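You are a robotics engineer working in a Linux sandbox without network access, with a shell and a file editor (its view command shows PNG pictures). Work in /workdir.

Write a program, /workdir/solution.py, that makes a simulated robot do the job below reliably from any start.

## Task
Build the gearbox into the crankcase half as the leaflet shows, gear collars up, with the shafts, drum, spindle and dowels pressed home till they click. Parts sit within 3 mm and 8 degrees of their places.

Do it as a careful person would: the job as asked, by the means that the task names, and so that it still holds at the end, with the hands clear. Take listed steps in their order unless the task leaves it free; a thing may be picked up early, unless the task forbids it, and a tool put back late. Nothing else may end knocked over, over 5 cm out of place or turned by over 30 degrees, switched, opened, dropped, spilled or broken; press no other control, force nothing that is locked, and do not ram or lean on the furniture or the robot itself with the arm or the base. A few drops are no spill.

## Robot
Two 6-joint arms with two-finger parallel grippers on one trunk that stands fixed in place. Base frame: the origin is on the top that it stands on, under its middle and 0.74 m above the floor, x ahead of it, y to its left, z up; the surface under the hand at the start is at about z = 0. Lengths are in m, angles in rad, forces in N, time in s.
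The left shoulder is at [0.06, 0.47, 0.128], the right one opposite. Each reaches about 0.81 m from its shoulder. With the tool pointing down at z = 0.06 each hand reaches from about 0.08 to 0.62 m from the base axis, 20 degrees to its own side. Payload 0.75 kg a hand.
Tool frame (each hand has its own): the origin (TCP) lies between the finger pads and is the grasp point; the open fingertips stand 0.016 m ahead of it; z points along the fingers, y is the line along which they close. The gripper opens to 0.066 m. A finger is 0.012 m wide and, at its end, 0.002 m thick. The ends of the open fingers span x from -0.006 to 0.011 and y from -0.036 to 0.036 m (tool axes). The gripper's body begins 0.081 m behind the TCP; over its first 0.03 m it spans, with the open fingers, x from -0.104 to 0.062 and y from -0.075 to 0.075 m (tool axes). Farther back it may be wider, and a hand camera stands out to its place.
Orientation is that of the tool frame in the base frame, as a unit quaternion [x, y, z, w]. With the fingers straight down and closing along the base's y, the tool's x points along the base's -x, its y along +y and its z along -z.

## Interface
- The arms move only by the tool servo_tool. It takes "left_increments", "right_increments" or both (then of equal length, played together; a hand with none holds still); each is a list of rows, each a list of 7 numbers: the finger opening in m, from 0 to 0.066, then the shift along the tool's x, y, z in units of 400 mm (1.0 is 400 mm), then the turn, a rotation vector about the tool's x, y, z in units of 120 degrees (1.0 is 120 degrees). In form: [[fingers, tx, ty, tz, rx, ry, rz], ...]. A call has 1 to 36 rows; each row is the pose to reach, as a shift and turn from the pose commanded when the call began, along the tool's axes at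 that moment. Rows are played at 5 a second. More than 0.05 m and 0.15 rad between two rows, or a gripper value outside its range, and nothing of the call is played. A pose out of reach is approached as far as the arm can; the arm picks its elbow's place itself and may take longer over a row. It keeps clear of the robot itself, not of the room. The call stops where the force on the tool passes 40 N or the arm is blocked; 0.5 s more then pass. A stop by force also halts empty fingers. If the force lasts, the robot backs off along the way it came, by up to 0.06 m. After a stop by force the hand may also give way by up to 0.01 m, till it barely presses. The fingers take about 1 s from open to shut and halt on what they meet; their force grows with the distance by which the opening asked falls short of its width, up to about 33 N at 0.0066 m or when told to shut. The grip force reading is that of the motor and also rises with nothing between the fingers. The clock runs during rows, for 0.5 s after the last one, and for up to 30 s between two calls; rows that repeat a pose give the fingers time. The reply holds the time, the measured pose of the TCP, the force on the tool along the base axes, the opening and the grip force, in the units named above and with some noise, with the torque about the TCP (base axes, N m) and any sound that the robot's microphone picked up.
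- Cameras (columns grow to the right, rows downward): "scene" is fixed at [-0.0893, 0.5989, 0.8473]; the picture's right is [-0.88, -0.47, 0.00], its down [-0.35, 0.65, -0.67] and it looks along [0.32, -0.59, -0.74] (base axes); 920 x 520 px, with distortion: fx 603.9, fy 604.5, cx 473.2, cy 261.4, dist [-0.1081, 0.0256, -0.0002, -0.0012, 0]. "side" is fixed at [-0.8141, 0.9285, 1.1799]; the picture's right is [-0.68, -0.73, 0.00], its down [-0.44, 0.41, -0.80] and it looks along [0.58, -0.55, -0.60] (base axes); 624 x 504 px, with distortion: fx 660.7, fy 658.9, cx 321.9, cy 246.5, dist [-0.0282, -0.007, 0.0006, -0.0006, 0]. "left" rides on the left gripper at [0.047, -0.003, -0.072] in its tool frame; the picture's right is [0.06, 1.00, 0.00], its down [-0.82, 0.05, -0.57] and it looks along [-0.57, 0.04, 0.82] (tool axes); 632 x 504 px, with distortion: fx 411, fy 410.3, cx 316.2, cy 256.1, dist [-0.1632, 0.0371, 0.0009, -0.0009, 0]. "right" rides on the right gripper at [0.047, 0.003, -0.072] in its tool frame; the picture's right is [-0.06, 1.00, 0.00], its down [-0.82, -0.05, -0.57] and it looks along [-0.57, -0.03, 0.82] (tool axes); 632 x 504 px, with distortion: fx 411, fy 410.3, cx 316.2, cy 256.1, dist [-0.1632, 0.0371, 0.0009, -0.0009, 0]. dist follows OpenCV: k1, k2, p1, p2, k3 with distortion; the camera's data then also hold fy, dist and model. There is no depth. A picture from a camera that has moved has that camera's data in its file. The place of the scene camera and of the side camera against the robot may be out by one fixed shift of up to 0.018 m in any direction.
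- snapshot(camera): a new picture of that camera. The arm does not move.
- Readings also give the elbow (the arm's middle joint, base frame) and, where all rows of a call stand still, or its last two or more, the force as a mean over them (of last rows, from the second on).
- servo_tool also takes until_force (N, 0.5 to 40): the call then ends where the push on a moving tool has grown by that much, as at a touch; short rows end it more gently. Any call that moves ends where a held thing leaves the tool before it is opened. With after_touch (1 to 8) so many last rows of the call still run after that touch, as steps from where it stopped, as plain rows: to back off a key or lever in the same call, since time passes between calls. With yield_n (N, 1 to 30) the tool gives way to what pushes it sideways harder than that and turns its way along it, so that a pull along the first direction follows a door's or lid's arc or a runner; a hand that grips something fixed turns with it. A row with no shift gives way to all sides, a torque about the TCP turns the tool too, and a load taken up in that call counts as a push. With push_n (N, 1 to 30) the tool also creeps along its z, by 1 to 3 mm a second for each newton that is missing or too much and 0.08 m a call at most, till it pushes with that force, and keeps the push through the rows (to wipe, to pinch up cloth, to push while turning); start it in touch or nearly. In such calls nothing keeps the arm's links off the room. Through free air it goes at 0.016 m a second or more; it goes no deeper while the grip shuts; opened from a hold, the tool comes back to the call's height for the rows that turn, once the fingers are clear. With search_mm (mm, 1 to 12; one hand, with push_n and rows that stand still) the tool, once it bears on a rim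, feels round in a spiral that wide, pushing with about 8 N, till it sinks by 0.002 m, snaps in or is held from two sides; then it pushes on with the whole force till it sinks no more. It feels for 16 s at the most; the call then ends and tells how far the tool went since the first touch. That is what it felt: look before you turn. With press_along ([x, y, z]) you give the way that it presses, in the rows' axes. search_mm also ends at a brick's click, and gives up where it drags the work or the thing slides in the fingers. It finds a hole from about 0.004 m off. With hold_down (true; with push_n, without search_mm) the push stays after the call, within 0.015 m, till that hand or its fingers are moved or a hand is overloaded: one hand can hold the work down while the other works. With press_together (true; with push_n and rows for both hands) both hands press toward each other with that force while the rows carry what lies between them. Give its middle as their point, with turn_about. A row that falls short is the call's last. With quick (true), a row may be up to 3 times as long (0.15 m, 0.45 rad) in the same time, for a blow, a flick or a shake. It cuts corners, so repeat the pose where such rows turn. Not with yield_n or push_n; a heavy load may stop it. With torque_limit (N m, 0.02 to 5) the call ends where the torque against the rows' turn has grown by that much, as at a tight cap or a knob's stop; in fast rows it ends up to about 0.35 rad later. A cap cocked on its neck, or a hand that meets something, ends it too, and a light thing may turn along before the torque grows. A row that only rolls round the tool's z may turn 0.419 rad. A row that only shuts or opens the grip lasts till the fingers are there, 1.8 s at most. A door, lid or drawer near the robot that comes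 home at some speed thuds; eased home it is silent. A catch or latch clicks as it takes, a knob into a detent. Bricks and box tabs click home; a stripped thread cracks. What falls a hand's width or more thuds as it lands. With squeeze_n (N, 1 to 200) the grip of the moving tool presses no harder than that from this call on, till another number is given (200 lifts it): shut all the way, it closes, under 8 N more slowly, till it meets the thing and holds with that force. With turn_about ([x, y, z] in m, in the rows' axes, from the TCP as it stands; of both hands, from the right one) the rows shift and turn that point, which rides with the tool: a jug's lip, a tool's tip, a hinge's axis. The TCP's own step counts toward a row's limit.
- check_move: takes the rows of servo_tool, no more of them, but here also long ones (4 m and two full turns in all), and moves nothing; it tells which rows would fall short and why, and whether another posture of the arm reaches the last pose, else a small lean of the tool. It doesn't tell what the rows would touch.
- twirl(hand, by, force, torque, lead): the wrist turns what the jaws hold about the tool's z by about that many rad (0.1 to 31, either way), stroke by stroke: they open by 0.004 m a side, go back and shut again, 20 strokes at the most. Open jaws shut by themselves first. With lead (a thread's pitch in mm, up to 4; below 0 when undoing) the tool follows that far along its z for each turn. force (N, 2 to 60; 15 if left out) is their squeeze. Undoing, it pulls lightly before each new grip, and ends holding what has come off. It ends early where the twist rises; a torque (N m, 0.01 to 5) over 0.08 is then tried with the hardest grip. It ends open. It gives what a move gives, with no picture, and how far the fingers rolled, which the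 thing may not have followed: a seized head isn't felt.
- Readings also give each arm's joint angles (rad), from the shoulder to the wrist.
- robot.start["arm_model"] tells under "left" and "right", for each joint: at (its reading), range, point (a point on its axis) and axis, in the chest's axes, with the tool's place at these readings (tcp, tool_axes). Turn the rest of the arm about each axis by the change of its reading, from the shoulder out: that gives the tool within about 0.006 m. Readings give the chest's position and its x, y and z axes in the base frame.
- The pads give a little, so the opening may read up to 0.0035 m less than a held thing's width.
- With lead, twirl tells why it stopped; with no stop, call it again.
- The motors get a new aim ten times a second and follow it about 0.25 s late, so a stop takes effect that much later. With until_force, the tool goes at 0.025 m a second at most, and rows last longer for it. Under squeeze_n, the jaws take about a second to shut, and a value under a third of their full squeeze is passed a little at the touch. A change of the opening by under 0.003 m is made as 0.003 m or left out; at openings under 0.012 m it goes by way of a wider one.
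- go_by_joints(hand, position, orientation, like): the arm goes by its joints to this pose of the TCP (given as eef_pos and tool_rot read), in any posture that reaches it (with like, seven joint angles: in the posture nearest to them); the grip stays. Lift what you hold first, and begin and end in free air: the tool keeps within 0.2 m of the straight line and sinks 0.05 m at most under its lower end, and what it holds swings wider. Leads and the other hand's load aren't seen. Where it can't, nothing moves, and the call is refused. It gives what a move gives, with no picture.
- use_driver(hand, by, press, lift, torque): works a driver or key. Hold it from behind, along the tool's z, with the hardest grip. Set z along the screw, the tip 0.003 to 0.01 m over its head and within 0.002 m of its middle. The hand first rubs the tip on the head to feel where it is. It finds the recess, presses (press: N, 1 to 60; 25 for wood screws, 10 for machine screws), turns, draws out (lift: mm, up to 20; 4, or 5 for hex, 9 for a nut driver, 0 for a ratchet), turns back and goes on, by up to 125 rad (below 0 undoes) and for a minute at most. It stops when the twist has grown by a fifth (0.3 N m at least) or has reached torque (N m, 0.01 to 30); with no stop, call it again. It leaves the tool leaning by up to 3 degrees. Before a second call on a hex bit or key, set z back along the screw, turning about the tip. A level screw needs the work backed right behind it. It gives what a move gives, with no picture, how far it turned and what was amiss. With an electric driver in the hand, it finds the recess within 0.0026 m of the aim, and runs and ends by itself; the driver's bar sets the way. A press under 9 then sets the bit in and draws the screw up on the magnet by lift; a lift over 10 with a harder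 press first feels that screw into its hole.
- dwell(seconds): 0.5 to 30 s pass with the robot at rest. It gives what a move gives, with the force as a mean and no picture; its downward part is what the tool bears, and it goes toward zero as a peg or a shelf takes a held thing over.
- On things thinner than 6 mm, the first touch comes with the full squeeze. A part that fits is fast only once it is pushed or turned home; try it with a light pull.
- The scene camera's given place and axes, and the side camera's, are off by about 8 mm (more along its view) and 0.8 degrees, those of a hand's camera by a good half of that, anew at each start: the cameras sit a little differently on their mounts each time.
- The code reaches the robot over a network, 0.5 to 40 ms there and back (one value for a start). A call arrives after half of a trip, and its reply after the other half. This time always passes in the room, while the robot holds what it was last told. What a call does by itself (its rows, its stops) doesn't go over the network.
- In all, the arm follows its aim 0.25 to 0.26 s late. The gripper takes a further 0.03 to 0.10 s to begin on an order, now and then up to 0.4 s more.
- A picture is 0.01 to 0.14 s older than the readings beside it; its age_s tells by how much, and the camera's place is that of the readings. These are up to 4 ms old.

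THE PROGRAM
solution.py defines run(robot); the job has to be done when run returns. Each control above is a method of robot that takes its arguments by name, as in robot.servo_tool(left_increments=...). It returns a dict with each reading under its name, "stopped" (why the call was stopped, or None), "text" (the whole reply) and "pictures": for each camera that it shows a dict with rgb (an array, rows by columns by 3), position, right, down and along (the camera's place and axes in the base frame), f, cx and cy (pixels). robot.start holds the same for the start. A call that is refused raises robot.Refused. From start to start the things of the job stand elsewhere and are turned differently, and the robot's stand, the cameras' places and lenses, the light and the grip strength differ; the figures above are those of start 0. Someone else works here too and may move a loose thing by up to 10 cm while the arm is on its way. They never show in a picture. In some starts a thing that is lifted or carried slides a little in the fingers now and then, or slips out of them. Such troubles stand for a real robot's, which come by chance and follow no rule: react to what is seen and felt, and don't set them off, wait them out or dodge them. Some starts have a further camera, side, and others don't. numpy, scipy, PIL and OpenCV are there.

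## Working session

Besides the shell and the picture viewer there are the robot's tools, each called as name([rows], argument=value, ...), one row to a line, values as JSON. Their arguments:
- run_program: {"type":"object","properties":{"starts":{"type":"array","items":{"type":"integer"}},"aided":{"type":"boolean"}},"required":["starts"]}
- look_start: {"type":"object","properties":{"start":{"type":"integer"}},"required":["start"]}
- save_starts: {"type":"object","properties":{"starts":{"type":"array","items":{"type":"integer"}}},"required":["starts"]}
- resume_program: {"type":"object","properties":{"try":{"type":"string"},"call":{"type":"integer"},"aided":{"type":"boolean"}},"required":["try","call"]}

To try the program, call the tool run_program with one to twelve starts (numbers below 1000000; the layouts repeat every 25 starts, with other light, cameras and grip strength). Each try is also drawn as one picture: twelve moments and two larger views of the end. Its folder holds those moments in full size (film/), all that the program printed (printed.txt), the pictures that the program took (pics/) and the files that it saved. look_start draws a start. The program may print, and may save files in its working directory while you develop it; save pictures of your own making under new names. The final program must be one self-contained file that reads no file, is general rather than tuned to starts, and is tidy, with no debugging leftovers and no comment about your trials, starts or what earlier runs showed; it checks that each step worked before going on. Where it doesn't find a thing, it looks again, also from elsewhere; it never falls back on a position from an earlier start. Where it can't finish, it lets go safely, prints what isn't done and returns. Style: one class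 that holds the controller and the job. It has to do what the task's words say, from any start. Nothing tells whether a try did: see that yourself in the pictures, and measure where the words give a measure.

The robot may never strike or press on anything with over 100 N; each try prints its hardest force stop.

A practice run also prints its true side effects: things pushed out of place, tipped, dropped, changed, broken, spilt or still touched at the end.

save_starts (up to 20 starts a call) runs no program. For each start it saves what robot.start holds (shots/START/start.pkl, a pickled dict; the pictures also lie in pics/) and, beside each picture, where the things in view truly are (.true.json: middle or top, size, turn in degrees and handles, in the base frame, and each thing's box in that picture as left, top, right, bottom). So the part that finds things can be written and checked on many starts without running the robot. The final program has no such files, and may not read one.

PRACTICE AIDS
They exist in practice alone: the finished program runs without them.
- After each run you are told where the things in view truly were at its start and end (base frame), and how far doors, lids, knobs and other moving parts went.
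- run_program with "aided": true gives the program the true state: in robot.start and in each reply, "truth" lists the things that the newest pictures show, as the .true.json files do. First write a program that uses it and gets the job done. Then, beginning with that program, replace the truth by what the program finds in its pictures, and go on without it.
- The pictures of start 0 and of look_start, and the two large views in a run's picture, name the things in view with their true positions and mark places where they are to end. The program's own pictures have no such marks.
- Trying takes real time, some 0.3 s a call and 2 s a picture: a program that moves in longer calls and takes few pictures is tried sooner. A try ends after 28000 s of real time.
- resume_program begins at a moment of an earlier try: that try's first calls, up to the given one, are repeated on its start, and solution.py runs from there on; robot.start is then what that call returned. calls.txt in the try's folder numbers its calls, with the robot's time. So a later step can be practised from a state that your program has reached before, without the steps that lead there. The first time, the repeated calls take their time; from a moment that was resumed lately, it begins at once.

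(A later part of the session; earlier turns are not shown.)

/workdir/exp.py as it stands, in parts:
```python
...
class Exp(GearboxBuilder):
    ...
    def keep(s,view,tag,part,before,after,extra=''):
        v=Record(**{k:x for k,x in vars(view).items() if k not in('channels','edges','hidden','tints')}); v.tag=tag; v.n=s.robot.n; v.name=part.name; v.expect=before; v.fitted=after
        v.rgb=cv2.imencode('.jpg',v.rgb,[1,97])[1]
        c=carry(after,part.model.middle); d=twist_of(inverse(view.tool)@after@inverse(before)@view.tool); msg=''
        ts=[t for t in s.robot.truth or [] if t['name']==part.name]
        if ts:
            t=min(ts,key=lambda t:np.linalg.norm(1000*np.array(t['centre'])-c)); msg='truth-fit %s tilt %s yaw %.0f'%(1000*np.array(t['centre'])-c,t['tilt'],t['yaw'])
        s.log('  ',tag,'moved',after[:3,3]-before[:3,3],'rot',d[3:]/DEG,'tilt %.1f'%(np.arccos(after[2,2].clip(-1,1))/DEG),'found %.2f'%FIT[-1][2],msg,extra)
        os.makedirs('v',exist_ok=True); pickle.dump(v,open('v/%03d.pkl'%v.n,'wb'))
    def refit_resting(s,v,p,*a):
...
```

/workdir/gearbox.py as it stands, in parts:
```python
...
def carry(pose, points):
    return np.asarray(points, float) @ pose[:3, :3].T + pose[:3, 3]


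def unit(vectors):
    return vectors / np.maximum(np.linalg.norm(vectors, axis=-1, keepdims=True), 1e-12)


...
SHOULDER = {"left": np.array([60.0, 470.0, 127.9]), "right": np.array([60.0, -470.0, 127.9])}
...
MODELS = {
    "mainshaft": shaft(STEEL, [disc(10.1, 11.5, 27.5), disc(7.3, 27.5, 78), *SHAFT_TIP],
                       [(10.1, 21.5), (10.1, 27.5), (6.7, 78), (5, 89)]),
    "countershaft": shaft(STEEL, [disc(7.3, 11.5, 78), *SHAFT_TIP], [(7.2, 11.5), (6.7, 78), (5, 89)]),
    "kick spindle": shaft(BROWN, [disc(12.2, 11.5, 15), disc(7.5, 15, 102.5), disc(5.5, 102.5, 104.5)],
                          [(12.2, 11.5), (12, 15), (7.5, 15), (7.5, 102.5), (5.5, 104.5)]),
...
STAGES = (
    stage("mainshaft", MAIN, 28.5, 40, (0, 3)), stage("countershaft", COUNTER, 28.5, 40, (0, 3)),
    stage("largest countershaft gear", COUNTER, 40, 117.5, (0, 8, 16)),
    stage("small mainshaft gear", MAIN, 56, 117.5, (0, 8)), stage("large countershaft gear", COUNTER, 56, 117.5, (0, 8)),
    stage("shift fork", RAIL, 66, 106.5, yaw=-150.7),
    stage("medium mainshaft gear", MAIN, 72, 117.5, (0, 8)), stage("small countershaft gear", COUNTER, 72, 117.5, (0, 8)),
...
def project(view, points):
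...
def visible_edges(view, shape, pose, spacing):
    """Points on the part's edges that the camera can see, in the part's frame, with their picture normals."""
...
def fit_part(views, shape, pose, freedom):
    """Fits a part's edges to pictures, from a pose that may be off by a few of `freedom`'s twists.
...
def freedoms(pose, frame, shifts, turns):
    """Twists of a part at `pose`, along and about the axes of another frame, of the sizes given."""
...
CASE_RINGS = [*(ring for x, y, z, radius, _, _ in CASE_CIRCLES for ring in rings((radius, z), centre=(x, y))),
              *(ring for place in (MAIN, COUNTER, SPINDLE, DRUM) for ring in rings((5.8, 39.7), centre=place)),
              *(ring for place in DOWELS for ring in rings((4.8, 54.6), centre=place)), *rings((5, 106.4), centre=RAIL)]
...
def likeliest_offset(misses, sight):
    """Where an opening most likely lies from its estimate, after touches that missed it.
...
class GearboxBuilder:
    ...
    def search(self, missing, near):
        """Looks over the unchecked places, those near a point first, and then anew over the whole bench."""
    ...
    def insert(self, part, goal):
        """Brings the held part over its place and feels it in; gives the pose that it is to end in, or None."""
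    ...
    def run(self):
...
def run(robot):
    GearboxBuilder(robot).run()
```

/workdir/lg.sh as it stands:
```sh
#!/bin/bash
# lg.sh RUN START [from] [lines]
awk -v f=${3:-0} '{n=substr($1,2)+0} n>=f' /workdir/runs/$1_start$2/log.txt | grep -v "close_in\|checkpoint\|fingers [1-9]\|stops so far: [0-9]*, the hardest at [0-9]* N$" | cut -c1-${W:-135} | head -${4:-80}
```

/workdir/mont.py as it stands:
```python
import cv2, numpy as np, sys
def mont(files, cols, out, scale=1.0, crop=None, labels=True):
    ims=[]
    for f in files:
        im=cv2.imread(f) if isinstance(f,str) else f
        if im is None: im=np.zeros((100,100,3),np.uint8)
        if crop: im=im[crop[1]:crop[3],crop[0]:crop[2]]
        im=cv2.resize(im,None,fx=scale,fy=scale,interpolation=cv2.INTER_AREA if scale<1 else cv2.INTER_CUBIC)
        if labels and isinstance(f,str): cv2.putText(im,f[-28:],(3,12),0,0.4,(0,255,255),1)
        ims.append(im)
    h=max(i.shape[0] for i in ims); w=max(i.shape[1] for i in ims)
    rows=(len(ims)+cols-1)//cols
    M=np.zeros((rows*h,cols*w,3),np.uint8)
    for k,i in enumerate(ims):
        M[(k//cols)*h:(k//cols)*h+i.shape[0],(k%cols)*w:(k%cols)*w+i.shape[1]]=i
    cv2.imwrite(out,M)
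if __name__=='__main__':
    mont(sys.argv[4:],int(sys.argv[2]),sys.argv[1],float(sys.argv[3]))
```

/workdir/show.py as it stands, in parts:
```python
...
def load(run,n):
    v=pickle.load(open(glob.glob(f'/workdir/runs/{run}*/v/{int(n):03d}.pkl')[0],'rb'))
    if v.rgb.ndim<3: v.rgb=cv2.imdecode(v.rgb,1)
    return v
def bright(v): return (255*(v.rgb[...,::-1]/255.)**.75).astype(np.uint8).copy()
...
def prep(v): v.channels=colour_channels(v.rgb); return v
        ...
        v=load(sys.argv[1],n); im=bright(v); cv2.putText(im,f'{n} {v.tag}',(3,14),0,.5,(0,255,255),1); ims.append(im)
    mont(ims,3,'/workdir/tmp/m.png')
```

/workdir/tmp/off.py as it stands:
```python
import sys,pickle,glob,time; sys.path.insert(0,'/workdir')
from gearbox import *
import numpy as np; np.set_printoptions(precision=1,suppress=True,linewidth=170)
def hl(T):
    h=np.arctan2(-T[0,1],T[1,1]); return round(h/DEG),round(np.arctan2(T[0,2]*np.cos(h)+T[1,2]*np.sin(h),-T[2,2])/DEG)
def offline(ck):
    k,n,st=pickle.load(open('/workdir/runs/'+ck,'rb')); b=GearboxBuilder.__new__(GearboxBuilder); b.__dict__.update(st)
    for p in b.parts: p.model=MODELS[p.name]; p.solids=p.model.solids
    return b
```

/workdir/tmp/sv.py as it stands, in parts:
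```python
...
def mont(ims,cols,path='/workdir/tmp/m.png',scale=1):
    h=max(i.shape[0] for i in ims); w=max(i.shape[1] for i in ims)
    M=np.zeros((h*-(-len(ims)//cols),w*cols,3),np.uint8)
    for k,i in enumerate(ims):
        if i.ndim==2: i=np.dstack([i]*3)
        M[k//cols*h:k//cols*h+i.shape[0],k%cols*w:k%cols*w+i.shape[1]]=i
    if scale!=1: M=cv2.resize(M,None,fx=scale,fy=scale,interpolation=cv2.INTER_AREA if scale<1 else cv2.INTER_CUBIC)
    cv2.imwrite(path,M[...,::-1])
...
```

```bash
cd /workdir && W=140 ./lg.sh 024 7 60 70; grep -h "close_in" runs/024_start7/log.txt | head -30
```

```text
[113 0s] plan mainshaft [471.4 333.2  50. ] cost 1.8 left (80, 20) to [377.4  -1.5  28.4] 0s
[115 4s]    rest moved [ 0.6 -0.1  0.4] rot [0. 0. 0.] tilt 0.0 found 0.62 truth-fit [-4.   1.8  0.6] tilt 0 yaw -100 
[117 5s]    rest moved [-0.2 -0.4  0.3] rot [-0.  0.  0.] tilt 0.0 found 0.40 truth-fit [-3.8  2.3  0.4] tilt 0 yaw -100 
[125 9s]    fingers 0 -> 14.1 tool moved [ 0.  -0.4  0. ]
[127 10s]    held moved [0.  0.6 0. ] rot [-0.7 -0.3  0.2] tilt 1.2 found 0.56 truth-fit [-3.4  2.4  0.2] tilt 1 yaw -100 w 14.1
[129 14s]    held moved [-0.3  0.5 -0.3] rot [-0.1  1.   0. ] tilt 0.7 found 0.45 truth-fit [-3.   2.5  0.1] tilt 0 yaw 120 w 14.1
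[131 16s]    held moved [-0.1  0.1 -0.2] rot [ 0.1  0.5 -0. ] tilt 0.9 found 0.46 truth-fit [-3.5  2.2  1.1] tilt 1 yaw 120 w 14.1
[131 17s]    drift [0.1 0.  0. ] 0.62
[135 21s]    slide to z 39.0 miss [ 0.6 -0.8  0.5] F [ 2. -0.  4.]
[136 22s]    slide to z 32.0 miss [-1.  -1.1 -0.4] F [ 1. -1.  1.]
[137 23s]    push [-1.1 -0.6 29.2] F [ 1. -1.  5.]
[138 23s]    push [-0.9 -1.  29. ] F [-1.  2. 19.]
[139 24s]    push [-1.  -0.7 26.1] F [-1.  2. 23.]
[140 25s]    <servo_tool> None | heard: snap
[140 25s]    push [-1.4  0.3 19.9] F [ 3. -4. 25.]
[144 28s]    drift [0.2 0.1 0.1] 0.43
[144 28s]    seat moved [-0.1 -0.2 -0. ] rot [-0.  -0.2  0. ] tilt 0.2 found 0.60 truth-fit [-2.4  1.5  0.4] tilt 0 yaw 121 OK
[145 29s] plan countershaft [462.5 284.3  50. ] cost 4.4 left (110, 20) to [377.3 -41.5  28.4] 0s
[148 32s]    rest moved [ 0.7 -1.2  0.9] rot [-0.  0.  0.] tilt 0.0 found 0.79 truth-fit [-4.2  3.   0.1] tilt 0 yaw -100 
[150 34s]    rest moved [-0.1 -0.2 -0. ] rot [0. 0. 0.] tilt 0.0 found 0.77 truth-fit [-4.1  3.2  0.1] tilt 0 yaw -100 
[159 39s]    fingers 0 -> 13.8 tool moved [ 0.3 -0.3 -0.2]
[161 40s]    held moved [-0.   0.3 -0.3] rot [-0.5  0.5  0.1] tilt 0.8 found 0.57 truth-fit [-3.9  2.5  0. ] tilt 1 yaw -99 w 13.8
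[164 45s]    held moved [-0.  -0.1  0. ] rot [-0.  -0.1 -0. ] tilt 0.5 found 0.61 truth-fit [-2.1  0.9  0.5] tilt 1 yaw 70 w 13.8
[166 47s]    held moved [-0.1  0.1 -0. ] rot [ 0.1  0.1 -0. ] tilt 0.6 found 0.54 truth-fit [-2.5  1.3  0.3] tilt 1 yaw 70 w 13.8
[166 47s]    drift [0.1 0.4 0.3] 0.54
[170 51s]    slide to z 39.3 miss [0.9 0.4 1.2] F [ 3. -4.  2.]
[171 52s]    slide to z 32.0 miss [ 2.  -3.   8.4] F [ 4. -5. 10.]
[174 54s]    held moved [-0.4  2.1  0.2] rot [ 0.1  2.7 -0. ] tilt 2.6 found 0.53 truth-fit [-2.3  1.5  0.6] tilt 2 yaw 70 w 13.8
[174 54s]    drift [-0.2  0.2  0.3] 0.54
[181 57s]    slide to z 39.3 miss [-0.5  0.2 -0.3] F [ 3. -6.  0.]
[182 57s]    slide to z 32.0 miss [-0.8 -0.6 -0. ] F [ 0. -2.  0.]
[183 58s]    push [ -1.5 -40.3  29.6] F [ 4. -5.  8.]
[184 59s]    <servo_tool> None | heard: snap
[184 59s]    push [ -1.1 -39.7  28.5] F [-3.  4. 18.]
[188 62s]    drift [-0.2  0.2  0.2] 0.49
[188 62s]    seat moved [-0.1 -0.1 -0.2] rot [ 0.1 -0.  -0.1] tilt 0.1 found 0.60 truth-fit [-2.   1.3  0.5] tilt 0 yaw 69 OK
[189 64s] plan largest countershaft gear [ 229.9 -276.     8. ] cost 2.0 right (-160, 20) to [377.3 -41.5  39.9] 1s
[193 69s]    rest moved [ 0.5 -0.3  0.5] rot [0. 0. 0.] tilt 0.0 found 0.68 truth-fit [-2.4  2.3 -0.5] tilt 0 yaw -101 
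[195 70s]    rest moved [-0.2  0.2  0.1] rot [0. 0. 0.] tilt 0.0 found 0.65 truth-fit [-2.1  2.2 -0.5] tilt 0 yaw -101 
[199 72s]    fingers 0 -> 57.0 tool moved [-0.1 -0.1 -0.2]
[201 74s]    held moved [-0.7 -0.3 -0.2] rot [ 0.1 -0.  -0.1] tilt 0.4 found 0.66 truth-fit [-1.4  2.2 -0.1] tilt 0 yaw -101 w 57.0
[203 78s]    held moved [-0.1 -0.  -0.1] rot [-0.1 -0.   0. ] tilt 0.6 found 0.66 truth-fit [-2.   1.6  0. ] tilt 1 yaw 139 w 57.0
[205 80s]    held moved [ 0. -0.  0.] rot [ 0.  0. -0.] tilt 0.5 found 0.66 truth-fit [-1.5  1.9 -0.3] tilt 0 yaw 139 w 57.0
[205 80s]    drift [-0.2  0.5  0.1] 0.57
[210 83s]    slide to z 116.6 miss [0.3 0.4 1.5] F [ 4.  4. -0.]
[211 84s]    slide to z 109.5 miss [-0.4 -1.  -2. ] F [2. 3. 0.]
[212 85s]    slide to z 101.5 miss [ 0.2 -0.8  0.6] F [1. 1. 1.]
[213 87s]    slide to z 40.0 miss [ 0.1 -1.   1.1] F [1. 0. 2.]
[216 89s]    drift [-0.2 -0.5  0.5] 0.34
[216 89s]    seat moved [0.  0.2 0.6] rot [-0.1 -0.1  0. ] tilt 0.1 found 0.54 truth-fit [-2.1  1.8 -1. ] tilt 0 yaw 140 OK
[217 91s] plan small mainshaft gear [351.9 234.8   8. ] cost 2.5 left (180, 20) to [377.4  -1.5  55.9] 1s
[221 96s]    rest moved [ 1.3 -0.1  0.5] rot [0. 0. 0.] tilt 0.0 found 0.52 truth-fit [-4.2  2.3 -0.5] tilt 0 yaw 74 
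[223 97s]    rest moved [ 0.2 -0.   0. ] rot [0. 0. 0.] tilt 0.0 found 0.47 truth-fit [-4.4  2.3 -0.5] tilt 0 yaw 74 
[227 99s]    fingers 0 -> 25.0 tool moved [-0.5 -0.5 -0.4]
[229 101s]    held moved [-1.2  0.3  0.3] rot [ 0.1 -0.3 -0.1] tilt 1.1 found 0.56 truth-fit [-4.   1.7 -0.9] tilt 1 yaw 73 w 25.0
[231 104s]    held moved [ 0.4 -0.7 -0.9] rot [ 0.1 -0.6 -0. ] tilt 0.5 found 0.52 truth-fit [-2.8  2.5  0.9] tilt 1 yaw -177 w 25.0
[233 106s]    held moved [ 0.3 -0.7 -0.5] rot [ 0.1 -0.6 -0. ] tilt 0.9 found 0.52 truth-fit [-3.4  2.9  0.8] tilt 1 yaw -176 w 25.0
[233 106s]    drift [0.  0.3 0.4] 0.56
[236 108s]    slide to z 116.9 miss [0.6 0.  1.2] F [ 3. -4.  2.]
[237 109s]    slide to z 109.5 miss [-0.1 -1.7  1.3] F [ 3. -3.  2.]
[238 109s]    slide to z 101.5 miss [-0.4 -2.4  2.9] F [ 1. -3.  3.]
[239 111s]    slide to z 56.4 miss [-0.2 -2.3  3.3] F [ 1. -2.  4.]
[242 114s]    held moved [ 0.2 -0.3 -0.3] rot [ 0.  -0.3 -0. ] tilt 0.5 found 0.53 truth-fit [-3.2  3.   0.8] tilt 1 yaw -176 w 25.0
[242 115s]    drift [0.2 0.6 0.5] 0.57
[247 118s]    slide to z 117.0 miss [ 0.   0.2 -0.3] F [ 3. -4.  2.]
[248 119s]    slide to z 109.5 miss [-0.5 -2.2  2.9] F [ 3. -4.  3.]
[249 119s]    slide to z 101.5 miss [-0.5 -2.9  3.4] F [ 1. -5.  3.]
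[250 121s]    slide to z 56.4 miss [-0.5 -2.4  4.2] F [ 0. -2.  3.]
[253 125s]    held moved [-0.1  0.2 -1.9] rot [-0.1  0.4  0. ] tilt 0.3 found 0.50 truth-fit [-3.3  2.1  0.1] tilt 1 yaw -174 w 25.0
[253 125s]    drift [0.1 0.5 0.5] 0.57
[124 8s]    close_in 7 -> [ 0.1  0.3 -0.7]
[134 20s]    close_in 3 -> [0.4 0.3 0.9]
[158 38s]    close_in 8 -> [-0.3  0.2 -0.1]
[169 50s]    close_in 3 -> [0.4 0.3 1.6]
[180 57s]    close_in 6 -> [ 0.  -0.4  0.2]
[198 71s]    close_in 3 -> [-0.  -0.2  0.5]
[209 82s]    close_in 4 -> [-0.4 -0.1 -0.7]
[226 99s]    close_in 3 -> [0.2 0.2 0.7]
[235 107s]    close_in 2 -> [0.2 0.5 1.7]
[246 118s]    close_in 4 -> [ 0.  -0.4  0.5]
[257 128s]    close_in 4 -> [ 0.2 -0.1  1.2]
[274 144s]    close_in 4 -> [-0.2  0.1  0.4]
[289 163s]    close_in 7 -> [-0.3 -0.4 -0.7]
[309 186s]    close_in 6 -> [0.4 0.6 0.2]
[328 207s]    close_in 3 -> [ 0.3 -0.5  1.2]
[338 222s]    close_in 2 -> [ 0.2 -0.2  2.4]
[345 229s]    close_in 2 -> [-0.3 -0.2  2.1]
[362 247s]    close_in 4 -> [ 0.2 -0.5  0.6]
[372 259s]    close_in 3 -> [-0.1  0.2  1.8]
[390 280s]    close_in 4 -> [-0.4  0.3 -0.7]
[399 292s]    close_in 2 -> [-0.5 -0.2  1.9]
[415 306s]    close_in 4 -> [0.1 0.2 0.4]
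[428 321s]    close_in 6 -> [-0.   0.1  0.5]
[448 341s]    close_in 6 -> [0.6 0.1 0. ]
[462 357s]    close_in 7 -> [ 0.3  0.4 -1.6]
[475 373s]    close_in 6 -> [-0.2 -0.1 -1.1]
[493 394s]    close_in 5 -> [ 0.1 -0.2  0.6]
[505 409s]    close_in 5 -> [-0.5 -0.1  0.2]
[521 426s]    close_in 3 -> [-0.  -0.6  0.1]
[531 442s]    close_in 2 -> [ 0.5 -0.   2.4]
```

```bash
cd /workdir && cat > tmp/taps2.py <<'EOF'
import sys,glob,re,pickle; sys.path.insert(0,'/workdir')
from gearbox import *
np.set_printoptions(precision=1,suppress=True,linewidth=170)
def vec(s): return np.array([float(x) for x in s.split()])
rows=[]
for f in sorted(glob.glob('/workdir/runs/033*/log.txt')):
    L=open(f).read().split('\n'); name=None; misses=[]
    for i,l in enumerate(L):
        m=re.search(r'\] plan (.*?) \[.*(left|right) \((-?\d+), (-?\d+)\) to \[(.*?)\]',l)
        if m: name=m.group(1); hand=m.group(2); goal=vec(m.group(5)); misses=[]; k=0; uid=(f,i)
        if '   drift' in l and 'line_up' in L[i+1] and 'held' in L[i-1]:
            j=i+2
            while 'lower' not in L[j]: j+=1
            n=int(re.match(r'\[(\d+)',l).group(1))
            v=pickle.load(open(f.replace('log.txt','v/%03d.pkl'%n),'rb'))
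            st=[s for s in STAGES if s.name==name][0]
            place=np.r_[goal[:2],st.entry]; sight=unit(place-v.camera[:3,3])
            off=likeliest_offset(misses,sight)
            a=vec(re.search(r'-> \[(.*?)\]',L[i+1]).group(1)); b=vec(re.search(r'got \S+ \[(.*?)\]',L[j]).group(1))
            misses.append(off+(a+b)/2)
            ok=b[2]<-3
            rows.append(Record(uid=uid,run=f.split('/')[-2],n=n,name=name,kind=MODELS[name].kind,hand=hand,k=k,off=off,a=a,b=b,ok=ok,sight=sight,goal=goal,tool=v.tool,joints=v.joints)); k+=1
pickle.dump(rows,open('/workdir/tmp/taps.pkl','wb'))
import matplotlib; matplotlib.use('Agg'); import matplotlib.pyplot as P
EOF
python tmp/taps2.py 2>&1 | tail -3; python - <<'EOF'
import sys,pickle; sys.path.insert(0,'/workdir')
from gearbox import *
np.set_printoptions(precision=1,suppress=True,linewidth=170)
R=pickle.load(open('/workdir/tmp/taps.pkl','rb')); print(len(R))
from itertools import groupby
for uid,g in groupby(R,key=lambda r:r.uid):
    g=list(g)
    if g[0].kind in('shaft','drum'):
        r=g[0]; rad=unit((r.goal-SHOULDER[r.hand])*[1,1,0]); tan=np.cross(Z,rad); M=np.array([rad,tan])
        d=np.array([M@(x.b-x.a) for x in g if not x.ok] or [[0,0]]); land=np.array([M@(x.b+x.off) for x in g])
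        print(r.run[4:],r.n,r.name[:6],r.hand[0],len(g),'OK' if g[-1].ok else '--','slip',d.mean(0),d.std(0),'land',land.mean(0),land.std(0),'last',M@(g[-1].a+g[-1].off),land[-1],'sight',M@r.sight)
EOF
```

```text
    import matplotlib; matplotlib.use('Agg'); import matplotlib.pyplot as P
    ^^^^^^^^^^^^^^^^^
ModuleNotFoundError: No module named 'matplotlib'
708
start1 114 mainsh l 1 OK slip [0. 0.] [0. 0.] land [ 0.6 -1. ] [0. 0.] last [0.3 0.1] [ 0.6 -1. ] sight [ 0.5 -0. ]
start1 145 counte l 1 OK slip [0. 0.] [0. 0.] land [-0.1 -1.3] [0. 0.] last [-0.3  0.1] [-0.1 -1.3] sight [ 0.5 -0.2]
start2 92 mainsh l 10 OK slip [ 1.1 -0.6] [1.2 0.6] land [ 0.7 -0.4] [1.2 1.1] last [ 2.  -0.7] [ 2.  -2.5] sight [ 0.5 -0.1]
start2 222 counte l 11 OK slip [ 0.8 -0.4] [0.7 0.7] land [ 0.3 -0.3] [1.2 1. ] last [-1.9  0.6] [-1.3 -0.8] sight [ 0.4 -0.2]
start3 78 mainsh l 6 OK slip [1.9 0.2] [0.8 0.5] land [ 0.7 -0.3] [1.2 0.4] last [-1.4 -0.3] [-0.6  0. ] sight [ 0.5 -0. ]
start3 165 counte l 2 OK slip [0. 0.] [0. 0.] land [ 0.2 -0.5] [0.4 0.1] last [-0.1  0.3] [-0.2 -0.3] sight [ 0.5 -0.2]
start3 755 kick s l 14 -- slip [1.6 0.4] [0.8 0.6] land [1.2 0.4] [1.5 1. ] last [-1.8 -0.4] [-0.2  0. ] sight [0.4 0.3]
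start4 96 mainsh l 2 OK slip [ 0.5 -0.1] [0. 0.] land [ 1. -0.] [0.8 0. ] last [0.4 0.1] [ 1.9 -0. ] sight [ 0.5 -0. ]
start4 151 counte l 14 -- slip [ 1.  -0.2] [0.3 0.6] land [ 0.5 -0.4] [1.2 1. ] last [ 0.3 -1.8] [ 1.4 -3.4] sight [ 0.5 -0.2]
start5 77 mainsh l 13 OK slip [ 1.2 -0. ] [0.7 0.4] land [ 1.  -0.3] [1.3 0.7] last [-1.  -1.4] [ 1.6 -2.3] sight [ 0.5 -0. ]
start5 229 counte l 1 OK slip [0. 0.] [0. 0.] land [ 0.3 -1.2] [0. 0.] last [0. 0.] [ 0.3 -1.2] sight [ 0.5 -0.2]
start5 765 kick s l 2 OK slip [0.9 0.9] [0. 0.] land [1.  0.8] [0.  0.1] last [ 0.1 -0.2] [1.  0.7] sight [0.4 0.3]
start5 817 shift  l 7 OK slip [0.8 0.5] [0.6 0.3] land [0.4 0.5] [0.9 0.4] last [-0.9 -1. ] [-0.1  0.6] sight [ 0.1 -0.3]
start6 80 mainsh l 4 OK slip [ 1.8 -0.1] [0.8 0.6] land [ 0.8 -0.1] [0.7 1.2] last [-1.7 -0.1] [ 1.5 -1.6] sight [ 0.5 -0.1]
start6 141 counte l 14 -- slip [2.2 0.1] [1.  0.6] land [ 1.4 -0.1] [1.3 0.9] last [0.9 0.2] [3.9 0.1] sight [ 0.5 -0.1]
start6 321 counte l 2 OK slip [0.2 0.1] [0. 0.] land [0.9 0.3] [1.2 0.2] last [ 0.6 -0. ] [2.1 0.5] sight [0.1 0.5]
start6 898 kick s l 14 -- slip [ 1.8 -0.3] [1.  0.9] land [ 0.9 -0.2] [1.1 1.1] last [ 0.4 -1.7] [ 0.6 -2.3] sight [ 0.4 -0.3]
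start6 1056 kick s l 3 OK slip [ 2.  -0.9] [0.1 0.6] land [ 1.6 -1.3] [0.4 0.5] last [-0.1  0.4] [ 1.1 -1.9] sight [ 0.4 -0.3]
start6 1138 shift  l 4 OK slip [ 0.8 -0.2] [0.2 0.4] land [ 1.2 -0. ] [0.1 0.4] last [-0.2  0.3] [ 1.4 -0.1] sight [ 0.  -0.2]
start8 83 mainsh l 7 OK slip [ 2.3 -0. ] [1.3 0.9] land [ 2.1 -0.1] [1.6 1.2] last [-0.8  0.2] [ 0.9 -1.7] sight [ 0.5 -0.1]
start8 175 counte l 2 OK slip [0. 0.] [0. 0.] land [ 0.5 -1.6] [0.1 0.1] last [-1.1 -0.7] [ 0.4 -1.5] sight [ 0.5 -0.2]
start8 945 kick s l 11 OK slip [1.2 0.1] [0.7 0.5] land [0.7 0.1] [0.9 1.3] last [-1.  -1.1] [-0.9 -1.7] sight [0.4 0.4]
start8 3034 shift  l 1 OK slip [0. 0.] [0. 0.] land [-0.3  8.9] [0. 0.] last [-0.3  8.9] [-0.3  8.9] sight [ 0.1 -0.5]
start9 176 mainsh l 14 -- slip [ 1.6 -0.1] [1.  0.2] land [ 1.5 -0.4] [1.2 0.6] last [-1. -0.] [ 0.6 -0.1] sight [ 0.5 -0. ]
start9 363 mainsh l 14 -- slip [ 1.6 -0.1] [0.7 0.3] land [0.8 0. ] [1. 1.] last [-0.8  1.4] [0.9 0.9] sight [ 0.2 -0.2]
start9 530 mainsh l 10 OK slip [1.7 0.1] [1.  0.4] land [ 1.3 -0.3] [1.3 1.2] last [ 0.5 -1.8] [ 3.6 -2.7] sight [ 0.2 -0.2]
start9 669 counte l 14 OK slip [1.1 0.1] [0.9 0.4] land [ 0.8 -0.2] [1.1 0.9] last [ 0.1 -0.4] [ 1.3 -1.3] sight [ 0.5 -0.1]
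start9 1382 kick s l 14 -- slip [ 1.1 -0.6] [0.6 0.6] land [ 0.7 -0.4] [1.  0.9] last [ 0.2 -2.1] [ 0.4 -2. ] sight [ 0.3 -0.4]
start9 1550 kick s l 14 -- slip [ 1.4 -0.4] [0.8 0.9] land [ 0.8 -0.1] [1.  1.2] last [-1.5  1.9] [-0.2  3.1] sight [ 0.3 -0.3]
start9 1724 kick s l 14 -- slip [ 1.4 -0. ] [0.7 0.7] land [ 0.8 -0.2] [1.  0.8] last [-2.2 -0.2] [-1.1 -1.2] sight [ 0.  -0.1]
start9 1902 kick s l 14 -- slip [0.9 0. ] [0.5 0.5] land [ 0.7 -0. ] [1.1 0.6] last [ 0.9 -1.3] [ 1.6 -0.5] sight [ 0.1 -0.1]
start9 2079 kick s l 14 -- slip [ 1.4 -0.1] [0.7 0.7] land [ 1.  -0.2] [1.1 1.2] last [ 0.9 -0.3] [ 1.8 -0.8] sight [ 0.1 -0.1]
start9 2245 kick s l 4 OK slip [2.1 1. ] [1.3 0.1] land [1.3 0.5] [0.7 0.4] last [-0.7 -0.5] [1.7 0.1] sight [ 0.1 -0.1]
start9 2352 shift  r 14 -- slip [ 0.7 -0.1] [0.8 0.8] land [ 0.4 -0.2] [1.2 1.1] last [-1.2  0.2] [-2.2  0.2] sight [0.  0.2]
start9 2524 shift  r 5 OK slip [ 0.7 -0.6] [0.5 0.7] land [ 0.3 -0.7] [0.7 0.9] last [-1.  -0.1] [-0.5 -1.8] sight [0.  0.2]
```

```bash
cd /workdir && cat > tmp/ins.py <<'EOF'
import sys; sys.path.insert(0,'/workdir'); sys.path.insert(0,'/workdir/tmp')
from show import *
from off import offline
run=sys.argv[1]; b=offline(run+'/'+sys.argv[2]); ims=[]
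for n in sys.argv[3:]:
    v=prep(load(run,n)); sh=MODELS[v.name]; foot=v.fitted[:3,3]
    c=project(v,foot-Z*6); sc=5; size=600
    M=np.array([[sc,0,size/2-c[0]*sc],[0,sc,size/2-c[1]*sc]]); im=cv2.warpAffine(bright(v),M,(size,size),flags=cv2.INTER_CUBIC)
    p=project(v,carry(v.fitted,visible_edges(v,sh,v.fitted,1.)[0]))
    for q in p*sc+M[:,2]: cv2.circle(im,tuple((q*16).round().astype(int)),16,(0,255,0),-1,cv2.LINE_AA,4)
    for line,z,_ in CASE_RINGS:
        for q in project(v,carry(b.case,np.c_[line,np.full(len(line),z)]))*sc+M[:,2]: cv2.circle(im,tuple((q*16).round().astype(int)),16,(0,255,255),-1,cv2.LINE_AA,4)
    cv2.putText(im,str(n),(3,14),0,.5,(0,255,255),1); ims.append(im)
mont(ims,2,'/workdir/tmp/m.png')
EOF
python tmp/ins.py 033_start6 ck01.pkl 141 164 321 332
```

```text
(no output)
```

View /workdir/tmp/m.png

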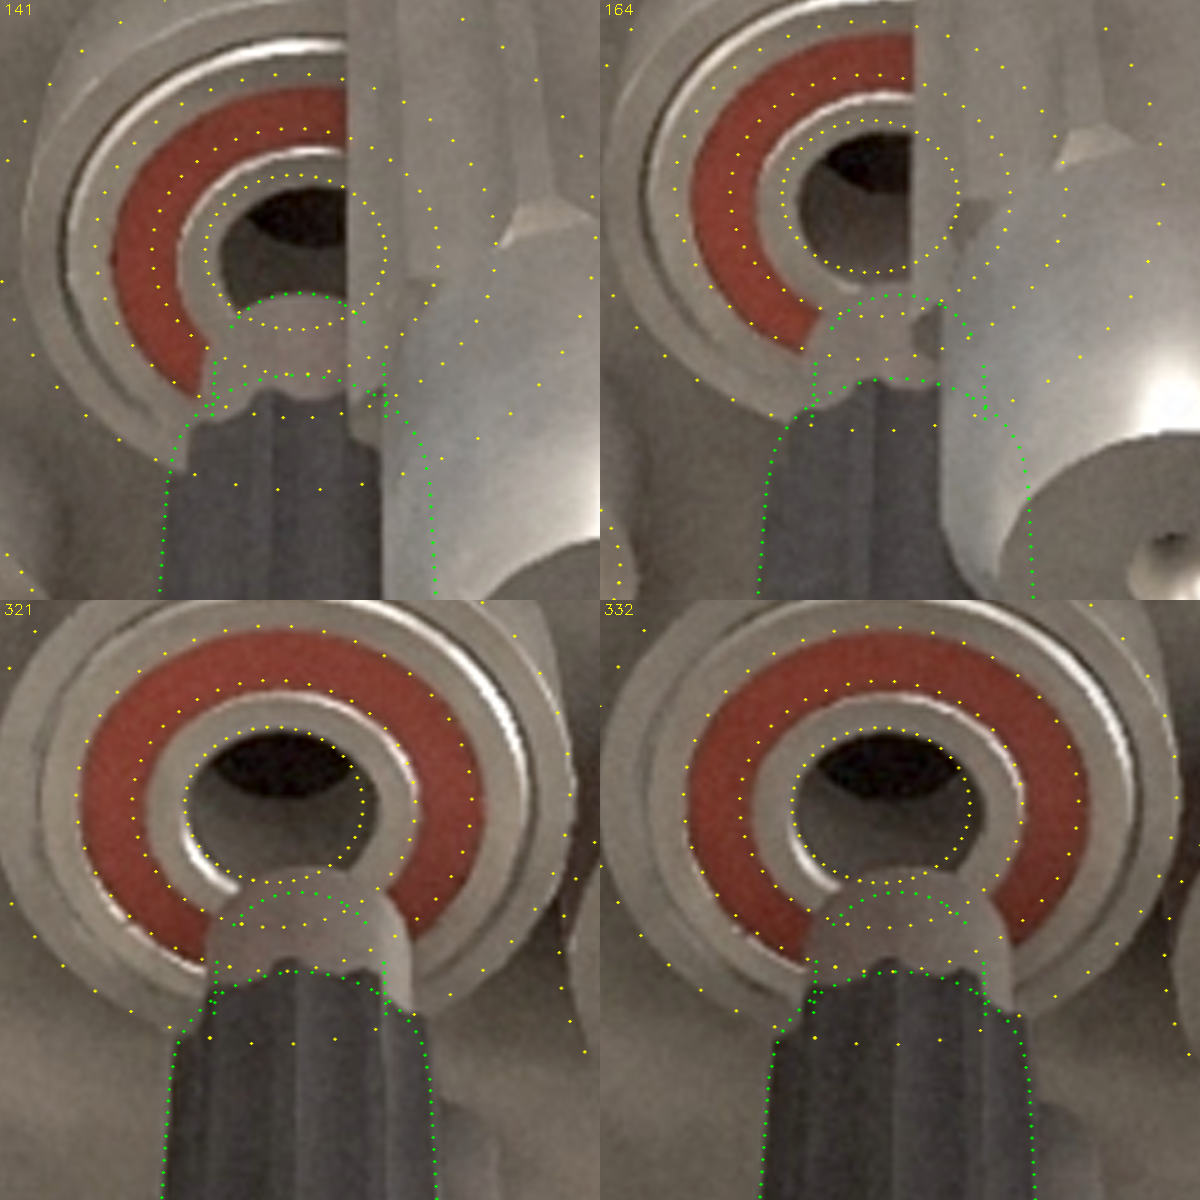

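```bash
cd /workdir && python tmp/ins.py 033_start6 ck01.pkl 80 898 1056 1138
```

```text
(no output)
```

View /workdir/tmp/m.png

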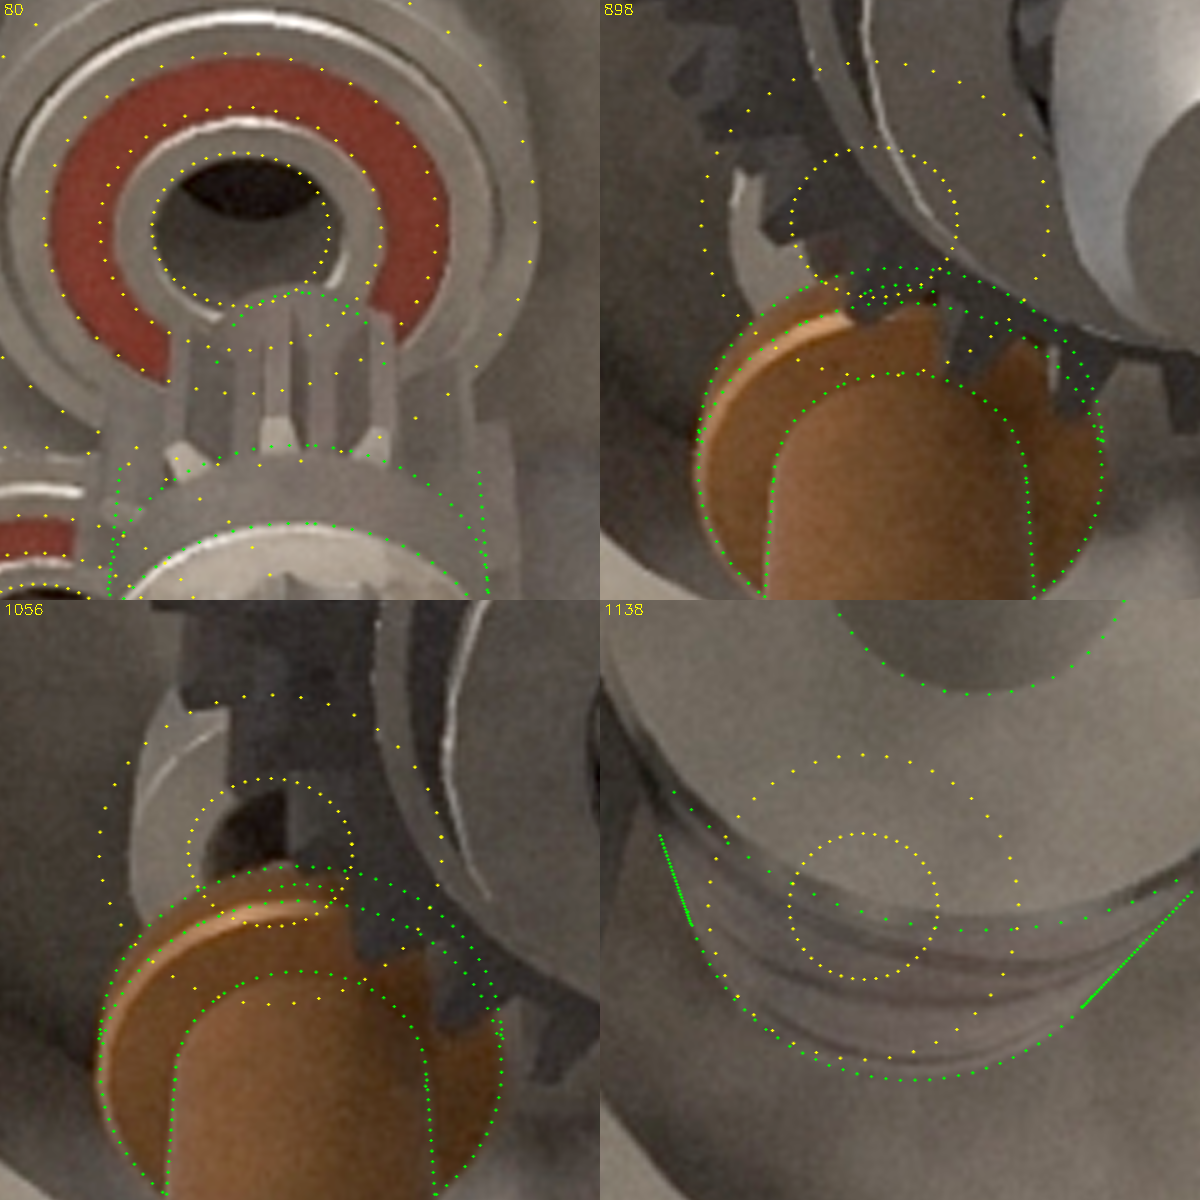

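```bash
cd /workdir && grep -l "search\b\|spiral\|felt\|feel" runs/0*/log.txt runs/0*/printed.txt 2>/dev/null | head; grep -h -i "spiral\|felt\|first touch" runs/0*/log.txt | cut -c1-420 | head -20; grep -n "search_mm" -r --include=*.py . | head; ls runs/027_start7 runs/031_start7
```

```text
runs/030_start32/log.txt
runs/030_start57/log.txt
runs/030_start7/log.txt
runs/030_start82/log.txt
runs/032_start0/log.txt
[83 123s]    <servo_tool> stopped in row 3 (right hand): it sank and bears again, or is held from two sides; the commanded pose is now the measured one | the right tool went since the first touch: [-0.0049, 0.0064, -0.0059] / stopped in row 3 (right hand): it sank and bears again, or is held from two sides; the commanded pose is now the measured one
[83 123s]    felt [-3.9  8.2 -4.6] F [-0.2, -0.1, 0.8] dt 8.700000000000017
[117 167s]    <servo_tool> None | the right tool went since the first touch: [-0.0001, 0.0007, -0.0018]
[117 167s]    felt [ -2.4   5.9 -10.7] F [-1.2, -2.8, 11.0] dt 19.19999999999999
[87 114s]    <servo_tool> stopped in row 3 (left hand): it sank and bears again, or is held from two sides; the commanded pose is now the measured one | the left tool went since the first touch: [0.0013, -0.0004, -0.0082] / stopped in row 3 (left hand): it sank and bears again, or is held from two sides; the commanded pose is now the measured one
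[87 114s]    felt [ 1.3 -2.3 -7.4] F [-0.8, 1.1, 0.1] dt 3.200000000000017
[123 153s]    <servo_tool> stopped in row 3 (right hand): it sank and bears again, or is held from two sides; the commanded pose is now the measured one | the right tool went since the first touch: [-0.0054, 0.0075, -0.0061] / stopped in row 3 (right hand): it sank and bears again, or is held from two sides; the commanded pose is now the measured one
[123 153s]    felt [-5.7  7.6 -5.2] F [-4.5, -1.7, 0.3] dt 8.699999999999989
[88 125s]    <servo_tool> None | the left tool went since the first touch: [0.0133, 0.0034, -0.01]
[88 125s]    felt [16.   1.5 -9.2] F [0.7, 0.8, 2.1] dt 16.5
[124 168s]    <servo_tool> stopped in row 3 (right hand): it sank and bears again, or is held from two sides; the commanded pose is now the measured one | the right tool went since the first touch: [-0.0005, -0.0007, -0.0077] / stopped in row 3 (right hand): it sank and bears again, or is held from two sides; the commanded pose is now the measured one
[124 168s]    felt [-0.3 -0.1 -7.8] F [0.8, 1.0, 0.1] dt 6.800000000000011
[83 120s]    <servo_tool> None | the right tool went since the first touch: [-0.0037, -0.003, -0.0016]
[83 120s]    felt [-2.9 -1.7 -1.1] F [16.1, 16.9, 7.6] dt 18.30000000000001
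[91 132s]    <servo_tool> stopped in row 3 (right hand): it sank and bears again, or is held from two sides; the commanded pose is now the measured one | the right tool went since the first touch: [-0.0037, -0.0006, -0.0063] / stopped in row 3 (right hand): it sank and bears again, or is held from two sides; the commanded pose is now the measured one
[91 132s]    felt [-4.6  0.1 -6.3] F [-0.7, -0.2, 0.6] dt 14.300000000000011
[148 205s]    <servo_tool> stopped in row 3 (right hand): it sank and bears again, or is held from two sides; the commanded pose is now the measured one | the right tool went since the first touch: [0.0014, 0.0017, -0.0074] / stopped in row 3 (right hand): it sank and bears again, or is held from two sides; the commanded pose is now the measured one
[148 205s]    felt [ 3.   3.6 -6.2] F [-2.0, -2.9, 0.9] dt 12.699999999999989
./runs/030_start32/solution.py:25:            self.reading=self.robot.servo_tool(**{hand+'_increments':[[0.]*7]*3},push_n=10,search_mm=4,press_along=down.tolist()); self.lead[hand]=np.zeros(6)
./runs/030_start82/solution.py:25:            self.reading=self.robot.servo_tool(**{hand+'_increments':[[0.]*7]*3},push_n=10,search_mm=4,press_along=down.tolist()); self.lead[hand]=np.zeros(6)
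./runs/030_start57/solution.py:25:            self.reading=self.robot.servo_tool(**{hand+'_increments':[[0.]*7]*3},push_n=10,search_mm=4,press_along=down.tolist()); self.lead[hand]=np.zeros(6)
./runs/030_start7/solution.py:25:            self.reading=self.robot.servo_tool(**{hand+'_increments':[[0.]*7]*3},push_n=10,search_mm=4,press_along=down.tolist()); self.lead[hand]=np.zeros(6)
runs/027_start7:
calls.txt
film
film.png
log.txt
pics
printed.txt
solution.py
v

runs/031_start7:
calls.txt
film
film.png
log.txt
pics
printed.txt
solution.py
```

```bash
cd /workdir && grep -n "rest moved" runs/033_start9/log.txt | awk '{print $1}' | tr '\n' ' ' | sed 's/[0-9]*:\[//g'; cat > tmp/big.py <<'EOF'
"""zoomed overlays around a height of the part. usage: big.py run:n:z:scale ..."""
import sys; sys.path.insert(0,'/workdir')
from show import *
ims=[]
for a in sys.argv[1:]:
    run,n,z,sc=a.split(':'); z=float(z); sc=float(sc)
    v=prep(load(run,n)); sh=MODELS[v.name]; T=v.fitted
    T,found=fit_part([v],sh,T,freedoms(T,T,(.7,.7,.7),(.7,.7,0)))
    c=project(v,carry(T,Z*z)); size=600
    M=np.array([[sc,0,size/2-c[0]*sc],[0,sc,size/2-c[1]*sc]]); im=cv2.warpAffine(bright(v),M,(size,size),flags=cv2.INTER_CUBIC)
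    p=project(v,carry(T,visible_edges(v,sh,T,1.)[0]))
    for q in p*sc+M[:,2]: cv2.circle(im,tuple((q*16).round().astype(int)),16,(0,255,0),-1,cv2.LINE_AA,4)
    d=np.linalg.norm(carry(T,Z*z)-v.camera[:3,3])
    cv2.putText(im,f'{a} {v.name} {sc*v.focal[0]/d:.1f}px/mm f{found:.2f}',(3,14),0,.5,(0,255,255),1); ims.append(im)
mont(ims,2,'/workdir/tmp/m.png')
EOF
```

```text
161 163 324 330 332 350 352 517 519 654 656 816 818 861 863 905 907 949 951 973 975 1016 1018 1053 1055 1085 1087 1144 1146 1177 1179 1269 1271 1300 1302 1328 1330 1368 1370 1536 1538 1702 1708 1710 1886 1888 2066 2068 2230 2232 2305 2307 2327 2335 2337 2509 2511 2584 2586 2617 2619 2784 2786 2836 2838 2863 2865 2947 2949 2971 2973 3150 3152 3223 3225 3247 3249 
```

```bash
cd /workdir && python tmp/big.py 033_start9:352:14:4 033_start9:1888:10:4 033_start9:2337:8:4 033_start9:2307:8:4
```

```text
(no output)
```

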